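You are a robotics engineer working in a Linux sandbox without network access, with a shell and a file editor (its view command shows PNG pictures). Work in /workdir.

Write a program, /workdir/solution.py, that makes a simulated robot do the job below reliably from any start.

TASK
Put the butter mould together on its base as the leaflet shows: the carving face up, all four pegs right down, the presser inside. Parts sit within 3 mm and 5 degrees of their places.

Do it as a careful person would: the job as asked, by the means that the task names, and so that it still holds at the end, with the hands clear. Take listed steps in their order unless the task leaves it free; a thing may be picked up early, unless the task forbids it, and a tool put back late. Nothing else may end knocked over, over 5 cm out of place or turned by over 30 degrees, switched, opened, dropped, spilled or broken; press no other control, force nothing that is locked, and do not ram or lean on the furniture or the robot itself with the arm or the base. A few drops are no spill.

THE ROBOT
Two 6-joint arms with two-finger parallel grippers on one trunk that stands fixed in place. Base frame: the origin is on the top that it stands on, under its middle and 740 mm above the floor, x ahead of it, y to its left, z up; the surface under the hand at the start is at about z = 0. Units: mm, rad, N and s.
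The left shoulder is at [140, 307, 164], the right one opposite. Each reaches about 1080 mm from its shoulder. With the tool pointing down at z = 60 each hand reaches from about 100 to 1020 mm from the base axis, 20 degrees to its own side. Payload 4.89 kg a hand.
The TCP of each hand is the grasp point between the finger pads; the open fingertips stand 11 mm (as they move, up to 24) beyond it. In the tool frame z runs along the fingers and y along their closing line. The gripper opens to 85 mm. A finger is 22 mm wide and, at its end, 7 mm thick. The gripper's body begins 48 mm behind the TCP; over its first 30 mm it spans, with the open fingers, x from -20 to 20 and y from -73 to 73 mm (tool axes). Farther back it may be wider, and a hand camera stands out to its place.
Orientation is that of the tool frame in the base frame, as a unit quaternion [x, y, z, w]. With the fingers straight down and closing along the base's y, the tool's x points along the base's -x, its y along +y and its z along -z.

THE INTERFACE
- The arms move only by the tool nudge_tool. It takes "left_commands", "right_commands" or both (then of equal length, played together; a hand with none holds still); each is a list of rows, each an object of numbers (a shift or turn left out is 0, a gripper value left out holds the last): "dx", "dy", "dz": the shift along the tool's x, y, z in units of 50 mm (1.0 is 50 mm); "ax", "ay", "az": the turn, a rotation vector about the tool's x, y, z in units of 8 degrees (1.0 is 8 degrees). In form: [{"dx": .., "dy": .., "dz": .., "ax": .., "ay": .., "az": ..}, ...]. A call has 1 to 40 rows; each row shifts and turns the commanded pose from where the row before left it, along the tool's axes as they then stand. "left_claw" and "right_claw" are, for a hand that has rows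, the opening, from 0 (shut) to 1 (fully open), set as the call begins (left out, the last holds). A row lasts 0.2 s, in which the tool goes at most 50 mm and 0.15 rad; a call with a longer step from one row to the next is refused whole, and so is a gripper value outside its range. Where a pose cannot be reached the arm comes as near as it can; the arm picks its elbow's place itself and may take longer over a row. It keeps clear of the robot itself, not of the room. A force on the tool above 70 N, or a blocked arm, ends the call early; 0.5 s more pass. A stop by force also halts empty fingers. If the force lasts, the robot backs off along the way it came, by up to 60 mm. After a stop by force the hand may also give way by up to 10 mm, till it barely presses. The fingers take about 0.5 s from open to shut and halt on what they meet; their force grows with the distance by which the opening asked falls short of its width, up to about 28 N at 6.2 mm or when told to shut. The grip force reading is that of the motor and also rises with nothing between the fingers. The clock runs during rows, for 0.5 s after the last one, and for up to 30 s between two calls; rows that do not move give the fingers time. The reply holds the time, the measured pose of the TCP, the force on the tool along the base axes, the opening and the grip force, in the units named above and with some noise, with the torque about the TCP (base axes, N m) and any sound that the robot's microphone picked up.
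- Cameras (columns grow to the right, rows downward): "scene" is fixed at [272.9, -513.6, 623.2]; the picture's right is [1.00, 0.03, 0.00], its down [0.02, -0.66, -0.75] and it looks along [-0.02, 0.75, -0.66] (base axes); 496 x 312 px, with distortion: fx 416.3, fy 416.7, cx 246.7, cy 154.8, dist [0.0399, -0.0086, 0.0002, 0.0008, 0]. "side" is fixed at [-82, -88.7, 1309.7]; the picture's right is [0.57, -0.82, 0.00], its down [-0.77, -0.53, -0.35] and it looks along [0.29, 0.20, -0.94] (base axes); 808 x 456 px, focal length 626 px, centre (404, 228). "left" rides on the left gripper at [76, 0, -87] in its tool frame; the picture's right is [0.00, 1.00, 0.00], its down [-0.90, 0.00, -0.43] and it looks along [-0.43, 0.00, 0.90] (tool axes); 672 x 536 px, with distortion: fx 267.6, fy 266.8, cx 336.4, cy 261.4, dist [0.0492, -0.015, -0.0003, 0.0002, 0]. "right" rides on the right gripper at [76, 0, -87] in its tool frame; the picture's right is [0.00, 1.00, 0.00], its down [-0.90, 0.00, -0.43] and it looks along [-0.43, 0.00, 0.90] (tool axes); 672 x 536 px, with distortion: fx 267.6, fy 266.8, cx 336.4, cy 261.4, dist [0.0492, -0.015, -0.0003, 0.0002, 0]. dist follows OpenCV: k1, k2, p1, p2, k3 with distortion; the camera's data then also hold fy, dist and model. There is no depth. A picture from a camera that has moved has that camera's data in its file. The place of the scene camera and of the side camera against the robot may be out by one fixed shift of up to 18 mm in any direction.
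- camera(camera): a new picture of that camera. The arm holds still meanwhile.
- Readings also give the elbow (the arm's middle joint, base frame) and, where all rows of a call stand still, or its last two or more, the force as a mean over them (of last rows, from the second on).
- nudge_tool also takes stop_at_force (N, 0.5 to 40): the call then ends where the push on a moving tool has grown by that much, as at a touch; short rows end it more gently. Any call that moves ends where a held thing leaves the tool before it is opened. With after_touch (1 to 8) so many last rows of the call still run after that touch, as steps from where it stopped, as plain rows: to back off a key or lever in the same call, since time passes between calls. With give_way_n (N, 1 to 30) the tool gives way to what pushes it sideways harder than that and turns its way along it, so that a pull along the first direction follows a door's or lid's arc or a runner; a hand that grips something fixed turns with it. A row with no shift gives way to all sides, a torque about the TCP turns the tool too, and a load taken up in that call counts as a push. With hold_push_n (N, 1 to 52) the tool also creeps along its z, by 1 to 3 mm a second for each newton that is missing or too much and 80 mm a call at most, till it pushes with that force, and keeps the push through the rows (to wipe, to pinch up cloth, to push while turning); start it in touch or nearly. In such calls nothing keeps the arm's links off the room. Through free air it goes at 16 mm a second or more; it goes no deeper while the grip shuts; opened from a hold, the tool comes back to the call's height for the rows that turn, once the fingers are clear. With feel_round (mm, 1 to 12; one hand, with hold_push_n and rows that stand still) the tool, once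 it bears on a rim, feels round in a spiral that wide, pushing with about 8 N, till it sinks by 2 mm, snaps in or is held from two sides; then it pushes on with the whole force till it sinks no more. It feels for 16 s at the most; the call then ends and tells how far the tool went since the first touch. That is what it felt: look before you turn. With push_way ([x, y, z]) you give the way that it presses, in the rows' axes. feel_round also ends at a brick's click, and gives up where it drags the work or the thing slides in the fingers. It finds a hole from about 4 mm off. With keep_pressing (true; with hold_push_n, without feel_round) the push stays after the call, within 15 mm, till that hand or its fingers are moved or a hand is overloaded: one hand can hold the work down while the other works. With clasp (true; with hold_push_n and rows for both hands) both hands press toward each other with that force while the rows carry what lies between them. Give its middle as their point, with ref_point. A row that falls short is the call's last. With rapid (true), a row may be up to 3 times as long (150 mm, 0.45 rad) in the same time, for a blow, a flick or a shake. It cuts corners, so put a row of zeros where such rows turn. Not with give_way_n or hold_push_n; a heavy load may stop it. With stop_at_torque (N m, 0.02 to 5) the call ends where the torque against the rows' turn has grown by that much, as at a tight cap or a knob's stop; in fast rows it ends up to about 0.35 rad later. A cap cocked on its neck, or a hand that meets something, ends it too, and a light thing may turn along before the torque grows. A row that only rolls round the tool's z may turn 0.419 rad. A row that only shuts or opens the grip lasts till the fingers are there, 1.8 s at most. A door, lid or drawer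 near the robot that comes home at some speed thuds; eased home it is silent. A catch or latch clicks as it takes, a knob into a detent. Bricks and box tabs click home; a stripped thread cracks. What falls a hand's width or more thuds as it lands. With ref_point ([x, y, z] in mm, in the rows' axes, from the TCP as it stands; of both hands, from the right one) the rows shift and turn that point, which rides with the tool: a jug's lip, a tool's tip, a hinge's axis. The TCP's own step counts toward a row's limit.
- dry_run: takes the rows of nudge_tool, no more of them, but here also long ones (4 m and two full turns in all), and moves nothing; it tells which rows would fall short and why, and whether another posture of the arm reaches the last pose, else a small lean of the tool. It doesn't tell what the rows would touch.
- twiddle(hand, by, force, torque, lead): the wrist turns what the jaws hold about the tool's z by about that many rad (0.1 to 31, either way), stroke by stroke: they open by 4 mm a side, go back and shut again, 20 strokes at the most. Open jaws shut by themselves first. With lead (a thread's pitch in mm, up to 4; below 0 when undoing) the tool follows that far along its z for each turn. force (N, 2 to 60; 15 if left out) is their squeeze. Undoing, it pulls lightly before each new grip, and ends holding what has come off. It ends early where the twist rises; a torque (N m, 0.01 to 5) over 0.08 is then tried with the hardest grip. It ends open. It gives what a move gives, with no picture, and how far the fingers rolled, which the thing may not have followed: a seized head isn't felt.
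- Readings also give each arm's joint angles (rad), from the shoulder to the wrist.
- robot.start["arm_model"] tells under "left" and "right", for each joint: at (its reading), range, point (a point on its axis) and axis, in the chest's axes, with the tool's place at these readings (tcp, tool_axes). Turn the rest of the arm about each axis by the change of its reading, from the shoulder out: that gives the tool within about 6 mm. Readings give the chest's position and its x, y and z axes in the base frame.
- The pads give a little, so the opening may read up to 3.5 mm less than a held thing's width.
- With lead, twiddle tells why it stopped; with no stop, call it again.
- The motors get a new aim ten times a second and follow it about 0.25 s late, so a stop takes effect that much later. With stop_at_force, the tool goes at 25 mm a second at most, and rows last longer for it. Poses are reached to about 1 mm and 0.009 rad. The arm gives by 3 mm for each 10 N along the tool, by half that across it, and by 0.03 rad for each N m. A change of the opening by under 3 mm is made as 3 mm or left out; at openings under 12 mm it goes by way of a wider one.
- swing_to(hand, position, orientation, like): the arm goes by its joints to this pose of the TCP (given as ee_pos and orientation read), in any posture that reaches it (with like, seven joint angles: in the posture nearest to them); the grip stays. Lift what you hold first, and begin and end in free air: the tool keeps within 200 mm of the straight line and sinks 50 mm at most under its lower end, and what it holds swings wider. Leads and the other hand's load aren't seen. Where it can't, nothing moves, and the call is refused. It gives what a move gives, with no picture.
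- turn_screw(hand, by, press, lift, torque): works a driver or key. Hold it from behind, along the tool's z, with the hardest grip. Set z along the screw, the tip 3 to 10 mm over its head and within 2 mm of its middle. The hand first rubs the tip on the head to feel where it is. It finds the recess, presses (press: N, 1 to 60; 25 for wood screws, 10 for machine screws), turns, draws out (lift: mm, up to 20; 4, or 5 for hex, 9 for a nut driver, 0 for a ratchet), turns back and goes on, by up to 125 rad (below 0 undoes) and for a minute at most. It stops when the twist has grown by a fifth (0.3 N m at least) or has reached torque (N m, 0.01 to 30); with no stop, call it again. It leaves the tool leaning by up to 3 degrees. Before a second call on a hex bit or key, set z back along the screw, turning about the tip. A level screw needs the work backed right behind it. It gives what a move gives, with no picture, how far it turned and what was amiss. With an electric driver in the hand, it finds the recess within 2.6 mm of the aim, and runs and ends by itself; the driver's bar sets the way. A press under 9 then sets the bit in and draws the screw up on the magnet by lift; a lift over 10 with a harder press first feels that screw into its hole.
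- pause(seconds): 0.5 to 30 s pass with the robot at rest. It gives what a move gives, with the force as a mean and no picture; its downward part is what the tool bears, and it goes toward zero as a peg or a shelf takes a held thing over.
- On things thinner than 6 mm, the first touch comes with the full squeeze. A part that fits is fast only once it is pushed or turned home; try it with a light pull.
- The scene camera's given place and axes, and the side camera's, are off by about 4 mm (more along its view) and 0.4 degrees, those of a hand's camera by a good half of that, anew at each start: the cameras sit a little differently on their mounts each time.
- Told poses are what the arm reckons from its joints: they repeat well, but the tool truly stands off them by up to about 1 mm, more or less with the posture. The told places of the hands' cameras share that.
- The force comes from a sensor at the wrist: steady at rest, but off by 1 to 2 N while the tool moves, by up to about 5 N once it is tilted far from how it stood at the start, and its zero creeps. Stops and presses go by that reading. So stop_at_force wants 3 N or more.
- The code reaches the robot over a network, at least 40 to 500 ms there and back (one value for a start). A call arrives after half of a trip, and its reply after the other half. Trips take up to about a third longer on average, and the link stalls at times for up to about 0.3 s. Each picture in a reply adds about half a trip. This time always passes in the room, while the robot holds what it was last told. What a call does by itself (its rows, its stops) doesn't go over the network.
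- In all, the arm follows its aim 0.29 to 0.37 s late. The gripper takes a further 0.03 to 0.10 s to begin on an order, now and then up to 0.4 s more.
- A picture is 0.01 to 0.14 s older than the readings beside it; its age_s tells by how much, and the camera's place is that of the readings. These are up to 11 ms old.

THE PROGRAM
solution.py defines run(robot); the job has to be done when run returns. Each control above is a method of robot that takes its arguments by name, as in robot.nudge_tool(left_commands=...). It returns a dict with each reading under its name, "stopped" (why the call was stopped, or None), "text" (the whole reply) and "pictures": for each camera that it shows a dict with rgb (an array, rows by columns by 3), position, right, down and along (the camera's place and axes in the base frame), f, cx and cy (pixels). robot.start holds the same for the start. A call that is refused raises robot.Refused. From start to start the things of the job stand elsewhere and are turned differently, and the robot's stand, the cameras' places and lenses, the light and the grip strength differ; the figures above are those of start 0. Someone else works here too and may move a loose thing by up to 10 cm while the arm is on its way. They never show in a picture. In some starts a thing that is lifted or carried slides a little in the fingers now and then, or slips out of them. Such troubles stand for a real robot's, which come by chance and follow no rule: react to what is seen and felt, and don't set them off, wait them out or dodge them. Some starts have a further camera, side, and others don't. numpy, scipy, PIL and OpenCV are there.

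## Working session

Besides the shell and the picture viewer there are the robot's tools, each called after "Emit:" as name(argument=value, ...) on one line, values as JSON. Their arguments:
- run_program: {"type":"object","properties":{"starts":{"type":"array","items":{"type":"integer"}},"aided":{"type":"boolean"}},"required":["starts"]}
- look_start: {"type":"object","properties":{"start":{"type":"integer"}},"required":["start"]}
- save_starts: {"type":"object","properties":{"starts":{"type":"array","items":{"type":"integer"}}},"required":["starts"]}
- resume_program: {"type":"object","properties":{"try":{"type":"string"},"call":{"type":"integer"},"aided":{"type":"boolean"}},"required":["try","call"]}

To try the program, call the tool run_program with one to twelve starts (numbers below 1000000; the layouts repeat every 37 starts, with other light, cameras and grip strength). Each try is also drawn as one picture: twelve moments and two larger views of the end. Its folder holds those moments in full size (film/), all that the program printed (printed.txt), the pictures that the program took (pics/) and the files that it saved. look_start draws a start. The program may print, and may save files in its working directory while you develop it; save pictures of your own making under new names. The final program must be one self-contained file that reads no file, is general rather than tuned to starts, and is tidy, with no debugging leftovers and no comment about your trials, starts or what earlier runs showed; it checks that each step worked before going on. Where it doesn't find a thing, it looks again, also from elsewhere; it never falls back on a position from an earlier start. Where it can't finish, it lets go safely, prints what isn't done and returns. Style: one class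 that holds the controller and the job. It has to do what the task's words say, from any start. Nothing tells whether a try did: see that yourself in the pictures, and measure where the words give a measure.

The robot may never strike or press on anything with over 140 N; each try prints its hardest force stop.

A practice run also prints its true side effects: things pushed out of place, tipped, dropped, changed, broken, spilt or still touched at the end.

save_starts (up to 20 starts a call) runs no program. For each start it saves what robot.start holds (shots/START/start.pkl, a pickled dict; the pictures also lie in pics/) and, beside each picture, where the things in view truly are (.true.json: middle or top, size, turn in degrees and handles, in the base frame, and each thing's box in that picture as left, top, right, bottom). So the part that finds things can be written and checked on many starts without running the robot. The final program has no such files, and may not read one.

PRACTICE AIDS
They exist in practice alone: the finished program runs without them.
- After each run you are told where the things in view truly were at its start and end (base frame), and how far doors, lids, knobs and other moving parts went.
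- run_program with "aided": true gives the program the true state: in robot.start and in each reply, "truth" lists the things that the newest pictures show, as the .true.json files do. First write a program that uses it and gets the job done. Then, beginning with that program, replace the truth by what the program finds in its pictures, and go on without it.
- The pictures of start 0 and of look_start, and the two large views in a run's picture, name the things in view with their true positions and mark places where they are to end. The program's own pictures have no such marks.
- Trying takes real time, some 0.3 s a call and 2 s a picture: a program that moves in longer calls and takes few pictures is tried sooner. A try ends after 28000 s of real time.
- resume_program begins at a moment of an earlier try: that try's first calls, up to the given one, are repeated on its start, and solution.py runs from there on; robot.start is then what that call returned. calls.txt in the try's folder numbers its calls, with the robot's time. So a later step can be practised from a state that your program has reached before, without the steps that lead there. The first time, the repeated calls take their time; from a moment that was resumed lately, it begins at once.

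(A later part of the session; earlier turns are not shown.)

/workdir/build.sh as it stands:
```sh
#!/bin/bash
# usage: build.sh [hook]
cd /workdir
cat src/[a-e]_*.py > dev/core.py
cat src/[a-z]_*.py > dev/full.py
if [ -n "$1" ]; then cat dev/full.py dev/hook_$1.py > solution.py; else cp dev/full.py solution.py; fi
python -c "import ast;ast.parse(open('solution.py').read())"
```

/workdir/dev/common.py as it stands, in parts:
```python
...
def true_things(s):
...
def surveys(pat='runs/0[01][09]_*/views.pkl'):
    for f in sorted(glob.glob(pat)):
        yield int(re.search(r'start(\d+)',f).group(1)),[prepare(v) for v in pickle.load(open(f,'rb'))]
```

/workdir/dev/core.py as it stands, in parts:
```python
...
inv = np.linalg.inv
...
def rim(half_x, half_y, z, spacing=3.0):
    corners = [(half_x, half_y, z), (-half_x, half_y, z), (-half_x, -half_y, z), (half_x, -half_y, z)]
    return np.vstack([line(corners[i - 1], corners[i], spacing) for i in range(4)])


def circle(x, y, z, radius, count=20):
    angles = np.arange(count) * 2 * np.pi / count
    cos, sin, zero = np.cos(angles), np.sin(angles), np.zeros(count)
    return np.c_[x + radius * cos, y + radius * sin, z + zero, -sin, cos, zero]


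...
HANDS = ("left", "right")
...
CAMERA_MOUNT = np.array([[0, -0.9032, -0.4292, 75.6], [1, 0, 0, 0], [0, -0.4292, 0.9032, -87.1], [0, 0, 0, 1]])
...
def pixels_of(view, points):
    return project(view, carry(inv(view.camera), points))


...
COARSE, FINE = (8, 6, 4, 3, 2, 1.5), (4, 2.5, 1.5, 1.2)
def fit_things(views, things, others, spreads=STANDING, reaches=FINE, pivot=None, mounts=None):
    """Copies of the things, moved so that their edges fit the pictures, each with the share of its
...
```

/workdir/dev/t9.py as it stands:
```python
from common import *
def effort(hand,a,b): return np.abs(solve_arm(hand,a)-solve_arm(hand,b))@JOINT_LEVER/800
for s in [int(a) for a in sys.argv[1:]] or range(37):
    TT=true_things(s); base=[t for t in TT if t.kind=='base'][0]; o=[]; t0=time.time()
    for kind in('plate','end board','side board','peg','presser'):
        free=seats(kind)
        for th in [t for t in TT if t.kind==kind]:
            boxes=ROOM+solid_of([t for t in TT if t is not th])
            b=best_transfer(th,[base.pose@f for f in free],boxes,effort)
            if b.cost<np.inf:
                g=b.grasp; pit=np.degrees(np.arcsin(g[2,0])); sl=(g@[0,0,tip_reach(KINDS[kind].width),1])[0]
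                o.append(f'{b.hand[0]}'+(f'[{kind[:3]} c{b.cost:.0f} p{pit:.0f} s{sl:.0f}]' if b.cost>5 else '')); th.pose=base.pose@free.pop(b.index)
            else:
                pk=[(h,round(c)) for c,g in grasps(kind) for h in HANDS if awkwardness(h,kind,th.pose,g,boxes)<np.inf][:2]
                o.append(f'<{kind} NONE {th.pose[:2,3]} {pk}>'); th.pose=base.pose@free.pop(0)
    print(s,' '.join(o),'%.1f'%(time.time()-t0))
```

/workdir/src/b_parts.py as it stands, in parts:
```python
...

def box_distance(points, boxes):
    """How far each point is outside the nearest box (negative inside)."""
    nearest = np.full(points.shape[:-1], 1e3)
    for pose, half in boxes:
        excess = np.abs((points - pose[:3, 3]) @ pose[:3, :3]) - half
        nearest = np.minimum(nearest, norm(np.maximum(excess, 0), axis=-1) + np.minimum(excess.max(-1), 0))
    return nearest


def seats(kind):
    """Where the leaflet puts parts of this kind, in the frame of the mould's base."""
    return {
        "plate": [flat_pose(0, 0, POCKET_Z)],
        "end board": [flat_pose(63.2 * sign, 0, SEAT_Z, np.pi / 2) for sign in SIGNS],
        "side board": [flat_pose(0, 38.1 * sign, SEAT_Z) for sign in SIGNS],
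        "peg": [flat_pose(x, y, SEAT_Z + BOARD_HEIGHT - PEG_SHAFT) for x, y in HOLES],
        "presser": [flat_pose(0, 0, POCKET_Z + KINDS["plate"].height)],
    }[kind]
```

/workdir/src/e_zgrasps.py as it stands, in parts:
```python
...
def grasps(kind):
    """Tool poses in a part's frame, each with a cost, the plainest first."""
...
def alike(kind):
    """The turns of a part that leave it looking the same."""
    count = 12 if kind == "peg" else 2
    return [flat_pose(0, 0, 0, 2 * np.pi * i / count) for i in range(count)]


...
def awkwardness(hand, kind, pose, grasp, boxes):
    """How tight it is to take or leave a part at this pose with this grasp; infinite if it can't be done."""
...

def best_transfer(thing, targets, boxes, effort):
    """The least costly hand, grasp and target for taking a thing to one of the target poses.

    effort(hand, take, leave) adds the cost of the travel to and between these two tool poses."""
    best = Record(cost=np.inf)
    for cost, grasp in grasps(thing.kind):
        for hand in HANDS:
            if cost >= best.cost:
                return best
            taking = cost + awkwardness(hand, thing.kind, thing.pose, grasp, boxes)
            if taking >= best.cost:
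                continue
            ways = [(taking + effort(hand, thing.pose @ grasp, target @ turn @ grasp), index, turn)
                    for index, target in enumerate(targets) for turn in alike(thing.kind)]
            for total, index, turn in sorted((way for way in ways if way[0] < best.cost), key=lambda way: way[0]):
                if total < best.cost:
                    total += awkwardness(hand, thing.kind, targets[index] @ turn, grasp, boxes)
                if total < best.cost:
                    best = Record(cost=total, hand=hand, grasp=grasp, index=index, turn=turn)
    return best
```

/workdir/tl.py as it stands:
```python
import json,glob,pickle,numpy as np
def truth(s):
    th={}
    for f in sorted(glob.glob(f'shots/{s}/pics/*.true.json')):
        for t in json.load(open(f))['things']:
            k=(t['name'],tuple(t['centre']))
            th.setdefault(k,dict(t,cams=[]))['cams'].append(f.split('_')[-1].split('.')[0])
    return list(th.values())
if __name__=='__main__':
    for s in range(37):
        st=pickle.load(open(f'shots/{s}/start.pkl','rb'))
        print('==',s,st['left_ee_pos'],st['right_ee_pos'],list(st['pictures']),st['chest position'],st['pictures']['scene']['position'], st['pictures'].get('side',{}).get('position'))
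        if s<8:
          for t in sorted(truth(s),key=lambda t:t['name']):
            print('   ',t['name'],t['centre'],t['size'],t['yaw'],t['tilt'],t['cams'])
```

```bash
cd /workdir; python - <<'EOF'
s=open('src/b_parts.py').read()
a=s.index('def box_distance'); b=s.index('def seats')
s=s[:a]+'''def box_distance(points, boxes):
    """How far each point is outside the nearest box (negative inside)."""
    to_box = inv(np.array([pose for pose, _ in boxes]))
    halves = np.array([half for _, half in boxes])
    x, y, z = (np.abs(points @ to_box[:, i, :3].T + to_box[:, i, 3]) - halves[:, i] for i in range(3))
    outside = np.sqrt(np.maximum(x, 0) ** 2 + np.maximum(y, 0) ** 2 + np.maximum(z, 0) ** 2)
    return (outside + np.minimum(np.maximum(np.maximum(x, y), z), 0)).min(-1)


'''+s[b:]
open('src/b_parts.py','w').write(s)
s=open('src/e_zgrasps.py').read()
a=s.index('def best_transfer')
s=s[:a]+'''def best_transfer(thing, targets, boxes, effort):
    """A hand, grasp and target of low cost for taking a thing to one of the target poses.

    effort(hand, take, leave) is the cost of the travel to and between these two tool poses."""
    best = Record(cost=np.inf)
    for cost, grasp in grasps(thing.kind):
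        if cost + 3 >= best.cost:
            break
        for hand in HANDS:
            taking = cost + awkwardness(hand, thing.kind, thing.pose, grasp, boxes)
            if taking >= best.cost:
                continue
            ways = [(taking + effort(hand, thing.pose @ grasp, target @ turn @ grasp), index, turn)
                    for index, target in enumerate(targets) for turn in alike(thing.kind)]
            for total, index, turn in sorted((way for way in ways if way[0] < best.cost), key=lambda way: way[0])[:8]:
                if total + 1 < best.cost:
                    total += awkwardness(hand, thing.kind, targets[index] @ turn, grasp, boxes)
                    if total < best.cost:
                        best = Record(cost=total, hand=hand, grasp=grasp, index=index, turn=turn)
    return best

'''
open('src/e_zgrasps.py','w').write(s)
EOF
./build.sh survey; sed -i 's#JOINT_LEVER/800#JOINT_LEVER/1500#' dev/t9.py; timeout 500 python -u dev/t9.py
```

```text
0 l[pla c15 p-0 s15] l r r l r r r r l 4.4
1 r r[end c17 p-12 s-15] r r l l r l r l 3.5
2 r[pla c27 p12 s-30] r l l r[sid c10 p-0 s-20] r r r l l 5.1
3 r l l r l r r r r l 3.1
4 r l l r l r r r r l 3.2
5 r l r r l r l l r l 3.0
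6 r l l l l r r r r l 3.3
7 r l l l l r r r r l[pre c10 p-0 s0] 3.0
8 r l l r[sid c11 p-0 s-20] l r r r r l 3.8
9 l l l r r r l l r l 3.1
10 l l l r l r r r r l 3.6
11 l l r[end c10 p-0 s-15] l l l l r r l[pre c9 p-12 s0] 4.5
12 l l l l r[sid c20 p-0 s-40] r r r r l 3.7
13 r l l l l r r r r l 3.2
14 r l l l l[sid c18 p-12 s0] r l r r l 4.8
15 r l r[end c5 p-0 s15] l l l l l l l[pre c10 p-12 s0] 4.3
16 l l r l l r r r r l 4.8
17 r <end board NONE [110. -42.] []> l r l r r l r l 5.0
18 r l l r l r r r r l 3.0
19 r l[end c19 p-12 s-15] l l l r l l r r 3.3
20 r[pla c11 p-0 s15] l r l l r r r r l 3.6
21 l l l l r r l r l l[pre c10 p-12 s0] 3.2
22 <plate NONE [112.  17.] []> l l r l r r r r l[pre c7 p-0 s0] 5.5
23 l[pla c10 p-0 s0] l l <side board NONE [144. 293.] [('right', 16), ('right', 16)]> l[sid c9 p12 s0] r r l r l 6.4
24 l[pla c11 p12 s0] l r l l r r r r l 4.3
25 r[pla c8 p-0 s-30] r r l[sid c20 p-12 s-20] l l l r r l 3.5
26 r r l l r r r r r l 5.5
27 r[pla c36 p25 s-30] l l l l[sid c7 p-0 s20] r r r r l 4.6
28 r l l l l l r r r l 3.0
29 r[pla c27 p12 s-30] l r l r r r r r[peg c13 p-12 s0] l 9.9
30 r l r l l r l r r l 3.2
31 r l l l l[sid c11 p-0 s-40] r r r r r 3.4
32 r l l l l r r r r l 2.9
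33 r[pla c11 p-0 s-15] l l l l l l r r l 3.5
34 r l l r[sid c8 p-0 s-20] l r r l r l 3.7
35 r[pla c14 p-0 s-30] l l l l r r l r l 3.7
36 l[pla c22 p-25 s0] l l l l r r r r l 4.2
```

```bash
cd /workdir; cat > dev/t10.py <<'EOF'
from common import *
ims=[]
for s,V in surveys('runs/010_start1/views.pkl'):
    TT=true_things(s); M={h:CAMERA_MOUNT.copy() for h in HANDS}
    fit_things(V,[t for t in TT if t.kind in('base','peg block')],[],mounts=M,reaches=COARSE)
    for i in (1,2,3,5,7,9):
        v=V[i]; c=pixels_of(v,np.array([[10,0,70.]]))[0]; x0,y0=int(np.clip(c[0]-85,0,500)),int(np.clip(c[1]-75,0,380)); S=3
        im=cv2.resize(np.clip(v.image[y0:y0+150,x0:x0+170,::-1]*2.2,0,255).astype(np.uint8),None,fx=S,fy=S,interpolation=cv2.INTER_CUBIC)
        for E,col in((rim(90,30,112,5)[:,:3]+[-20,0,0],(0,255,0)),(rim(90,30,90,5)[:,:3]+[-20,0,0],(0,0,255)),(circle(0,0,0,50,40)[:,:3],(255,0,0)),(circle(0,0,50,50,40)[:,:3],(255,255,0))):
            for a in pixels_of(v,E): cv2.circle(im,tuple(np.round(((a-[x0,y0]+.5)*S-.5)*16).astype(int)),20,col,-1,cv2.LINE_AA,4)
        ims.append(im)
cv2.imwrite('a.jpg',np.vstack([np.hstack(ims[:3]),np.hstack(ims[3:])]))
EOF
python dev/t10.py
```

```text
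(no output)
```

View /workdir/a.jpg

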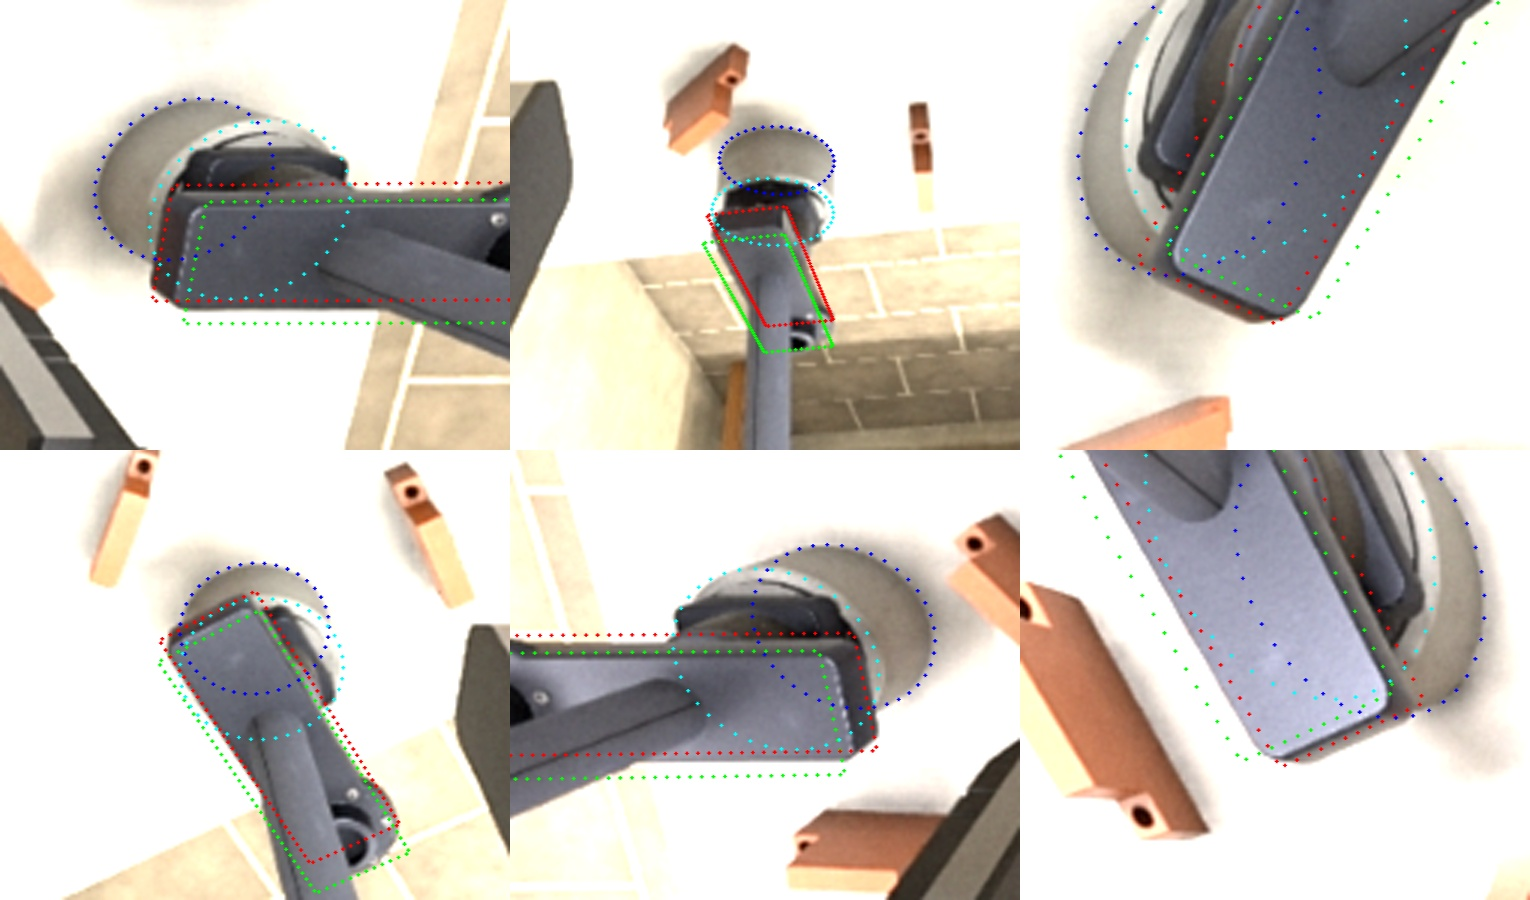

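```bash
cd /workdir; cat build.sh; wc -l src/*.py; cat src/a_geometry.py src/b_parts.py
```

```text
#!/bin/bash
# usage: build.sh [hook]
cd /workdir
cat src/[a-e]_*.py > dev/core.py
cat src/[a-z]_*.py > dev/full.py
if [ -n "$1" ]; then cat dev/full.py dev/hook_$1.py > solution.py; else cp dev/full.py solution.py; fi
python -c "import ast;ast.parse(open('solution.py').read())"
   79 src/a_geometry.py
  150 src/b_parts.py
  211 src/c_arms.py
  200 src/d_vision.py
   92 src/e_search.py
   69 src/e_zgrasps.py
  120 src/f_motion.py
  921 total
"""Puts the butter mould together on its base: plate, end boards, side boards, pegs, presser.

Lengths are in mm and angles in rad. Poses are 4 x 4 matrices in the robot's base frame unless
said otherwise. A part's own frame has x along its length, z up and its origin under its middle.
"""
import itertools
from types import SimpleNamespace as Record

import cv2
import numpy as np
from scipy.ndimage import gaussian_filter1d
from scipy.sparse.csgraph import dijkstra
from scipy.spatial.transform import Rotation

inv = np.linalg.inv
norm = np.linalg.norm
UP = np.array([0.0, 0.0, 1.0])
SIGNS = (1, -1)


# ---------------------------------------------------------------------------------------------
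# Poses

def make_pose(position=(0, 0, 0), turn=(0, 0, 0)):
    """The pose with this position and this rotation vector."""
    pose = np.eye(4)
    pose[:3, :3] = Rotation.from_rotvec(turn).as_matrix()
    pose[:3, 3] = position
    return pose


def flat_pose(x, y, z=0.0, yaw=0.0):
    return make_pose((x, y, z), (0, 0, yaw))


def tool_down(x, y, z, yaw=0.0, pitch=0.0):
    """A tool pose with the fingers down; the hand's camera looks a little toward yaw."""
    return flat_pose(x, y, z, yaw) @ make_pose(turn=(0, np.pi + pitch, 0))


def raised(pose, height):
    return flat_pose(0, 0, height) @ pose


def carry(pose, points):
    """Points given in the frame of the pose, in the frame around it."""
    return points @ pose[:3, :3].T + pose[:3, 3]


def turn_of(pose):
    return Rotation.from_matrix(pose[:3, :3]).as_rotvec()


def yaw_of(pose):
    return np.arctan2(pose[1, 0], pose[0, 0])


def gap_between(a, b):
    """The distance and the angle between two poses."""
    return norm(a[:3, 3] - b[:3, 3]), norm(turn_of(inv(a) @ b))


def blend(a, b, share):
    """The pose that lies this share of the way from a to b."""
    pose = a @ make_pose(turn=share * turn_of(inv(a) @ b))
    pose[:3, 3] = a[:3, 3] + share * (b[:3, 3] - a[:3, 3])
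    return pose


def straight(a, b, step):
    """Poses on the straight way from a to b, at most a step apart, without a itself."""
    length, angle = gap_between(a, b)
    count = max(1, int(np.ceil(max(length, 350 * angle) / step)))
    return [blend(a, b, (i + 1) / count) for i in range(count)]


def grid(*axes):
    return np.array(list(itertools.product(*axes)), float)


# ---------------------------------------------------------------------------------------------
# The things on the table: solid boxes for clearance and hiding, edges for measuring

def box(x, y, z):
    """A box given by three ranges; a single number stands for plus and minus that."""
    low, high = np.array([(-r, r) if np.isscalar(r) else r for r in (x, y, z)], float).T
    return make_pose((low + high) / 2), (high - low) / 2


def line(a, b, spacing=3.0):
    """Rows of point and direction along a straight edge."""
    a, b = np.array(a, float), np.array(b, float)
    length = norm(b - a)
    count = max(2, int(length / spacing))
    shares = np.linspace(2, length - 2, count) / length
    return np.c_[a + shares[:, None] * (b - a), np.tile((b - a) / length, (count, 1))]


def rim(half_x, half_y, z, spacing=3.0):
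    corners = [(half_x, half_y, z), (-half_x, half_y, z), (-half_x, -half_y, z), (half_x, -half_y, z)]
    return np.vstack([line(corners[i - 1], corners[i], spacing) for i in range(4)])


def circle(x, y, z, radius, count=20):
    angles = np.arange(count) * 2 * np.pi / count
    cos, sin, zero = np.cos(angles), np.sin(angles), np.zeros(count)
    return np.c_[x + radius * cos, y + radius * sin, z + zero, -sin, cos, zero]


def flank(radius, low, high):
    """Rows of radius, height and the normal's slope along the side of a turned shape."""
    return grid([radius], np.arange(low, high, 2.0), [0])


def rounding(radius, height, size, sign):
    """The same for a rounded upper (+1) or lower (-1) corner of a turned shape."""
    slopes = np.radians(np.arange(2, 60, 2.0)) * sign
    return np.c_[radius - size * (1 - np.cos(slopes)), height + size * (np.sin(slopes) - sign), slopes]


def post(radius, low, high):
    """Two crossed boxes that nearly fill a cylinder."""
    pose, half = box(0.7 * radius, 0.7 * radius, (low, high))
    return [(pose, half), (pose @ flat_pose(0, 0, 0, np.pi / 4), half)]


def petal_edges():
    sides = np.vstack([line((8.5, y, 14), (16.5, y, 14)) for y in (2.25, -2.25)])
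    turns = [flat_pose(0, 0, 0, angle) for angle in np.arange(12) * np.pi / 6]
    return np.vstack([np.c_[carry(turn, sides[:, :3]), carry(turn, sides[:, 3:])] for turn in turns])


def slab_edges(half_x, half_y, height, spacing=3.0):
    posts = [line((x, y, 0), (x, y, height)) for x, y in grid((half_x, -half_x), (half_y, -half_y))]
    return np.vstack([rim(half_x, half_y, 0, spacing), rim(half_x, half_y, height, spacing), *posts])


def board_edges(half_profile):
    profile = half_profile + [(-x, z) for x, z in reversed(half_profile)]
    edges = []
    for (x0, z0), (x1, z1) in zip(profile, profile[1:] + profile[:1]):
        edges += [line((x0, y, z0), (x1, y, z1)) for y in (8, -8)] + [line((x0, -8, z0), (x0, 8, z0), 2)]
    return np.vstack(edges)


def frame_boxes(inner_x, inner_y, height):
    """The base's material round a recess."""
    return ([box(x, 70, (0, height)) for x in ((inner_x, 100), (-100, -inner_x))]
            + [box(100, y, (0, height)) for y in ((inner_y, 70), (-70, -inner_y))])


POCKET_Z, SEAT_Z, BOARD_HEIGHT, PEG_SHAFT = 18.0, 22.0, 55.0, 65.0
HOLE_RADIUS = 4.6
HOLES = grid((63, -63), (38, -38))
BLOCK_HOLES = (-75, -25, 25, 75)
LEAFLET_LEAN = make_pose(turn=(-np.radians(28), 0, 0))

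KINDS = {
    "base": Record(
        height=26,
        boxes=[box(100, 70, (0, POCKET_Z)), *frame_boxes(71.8, 46.8, 26), *frame_boxes(55.2, 30.2, SEAT_Z)],
        edges=np.vstack([slab_edges(100, 70, 26, 4), rim(71.8, 46.8, 26), rim(55.2, 30.2, SEAT_Z),
                         *(circle(x, y, SEAT_Z, HOLE_RADIUS) for x, y in HOLES)])),
    "plate": Record(
        height=14, width=59, tips_at=5.5, slides=(0, 15, -15, 30, -30),
        boxes=[box(54.5, 29.5, (0, 14))],
        edges=np.vstack([slab_edges(54.5, 29.5, 14), petal_edges()])),
    "end board": Record(
        height=BOARD_HEIGHT, width=16, tips_at=32, slides=(0, 15, -15),
        boxes=[box(46, 8, (0, 27.3)), box(29.5, 8, (0, BOARD_HEIGHT))],
        edges=np.vstack([board_edges([(46, 0), (46, 27.3), (29.5, 27.3), (29.5, BOARD_HEIGHT)]),
                         *(circle(x, 0, 27.3, HOLE_RADIUS) for x in (38, -38))])),
    "side board": Record(
        height=BOARD_HEIGHT, width=16, tips_at=32, slides=(0, 20, -20, 40, -40),
        boxes=[box(54.5, 8, (0, BOARD_HEIGHT)), box(71, 8, (27.7, BOARD_HEIGHT))],
        edges=np.vstack([board_edges([(54.5, 0), (54.5, 27.7), (71, 27.7), (71, BOARD_HEIGHT)]),
                         *(circle(x, 0, BOARD_HEIGHT, HOLE_RADIUS) for x in (63, -63))])),
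    "peg": Record(
        height=81, width=15, tips_at=PEG_SHAFT + 3, slides=None,
        boxes=post(3.9, 0, PEG_SHAFT) + post(7.5, PEG_SHAFT, 80),
        edges=np.zeros((0, 6)),
        turned=np.vstack([flank(3.9, 5, PEG_SHAFT), flank(7.4, PEG_SHAFT + 1, 77),
                          rounding(7.4, PEG_SHAFT, 0.5, -1), rounding(7.4, 81, 3.5, 1)])),
    "presser": Record(
        height=84, width=32, tips_at=60, slides=None,
        boxes=[box(54, 29, (0, 12))] + post(9, 12, 60) + post(16, 60, 82),
        edges=slab_edges(54, 29, 12),
        turned=np.vstack([flank(9, 24, 56), flank(16, 64, 78), rounding(16, 84, 6, 1)])),
    "peg block": Record(
        height=36,
        boxes=[box(100, 25, (0, 36))],
        edges=slab_edges(100, 25, 36, 4)),
    "leaflet": Record(
        height=265,
        boxes=[(LEAFLET_LEAN @ make_pose((0, 25, 149)), np.array([210, 25, 149.0])),
               box(210, (50, 195), (0, 100)), box(210, (135, 195), (0, 265))]),
    "open fingers": Record(
        boxes=[],
        edges=np.vstack([edge for y in (42.5, -42.5) for edge in (
            line((-10.5, y, 4), (-10.5, y, -10), 2), line((9, y, 10.4), (-9, y, 10.4), 2),
            line((11, y, 7.35), (11, 1.19 * y, 7.35), 1))])),
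}
ROOM = [box((690, 900), 2000, 2000), box(2000, (850, 1000), 2000)]


def solid_of(things):
    """The boxes of these things in the base frame."""
    return [(thing.pose @ pose, half) for thing in things for pose, half in KINDS[thing.kind].boxes]


def box_distance(points, boxes):
    """How far each point is outside the nearest box (negative inside)."""
    to_box = inv(np.array([pose for pose, _ in boxes]))
    halves = np.array([half for _, half in boxes])
    x, y, z = (np.abs(points @ to_box[:, i, :3].T + to_box[:, i, 3]) - halves[:, i] for i in range(3))
    outside = np.sqrt(np.maximum(x, 0) ** 2 + np.maximum(y, 0) ** 2 + np.maximum(z, 0) ** 2)
    return (outside + np.minimum(np.maximum(np.maximum(x, y), z), 0)).min(-1)


def seats(kind):
    """Where the leaflet puts parts of this kind, in the frame of the mould's base."""
    return {
        "plate": [flat_pose(0, 0, POCKET_Z)],
        "end board": [flat_pose(63.2 * sign, 0, SEAT_Z, np.pi / 2) for sign in SIGNS],
        "side board": [flat_pose(0, 38.1 * sign, SEAT_Z) for sign in SIGNS],
        "peg": [flat_pose(x, y, SEAT_Z + BOARD_HEIGHT - PEG_SHAFT) for x, y in HOLES],
        "presser": [flat_pose(0, 0, POCKET_Z + KINDS["plate"].height)],
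    }[kind]
```

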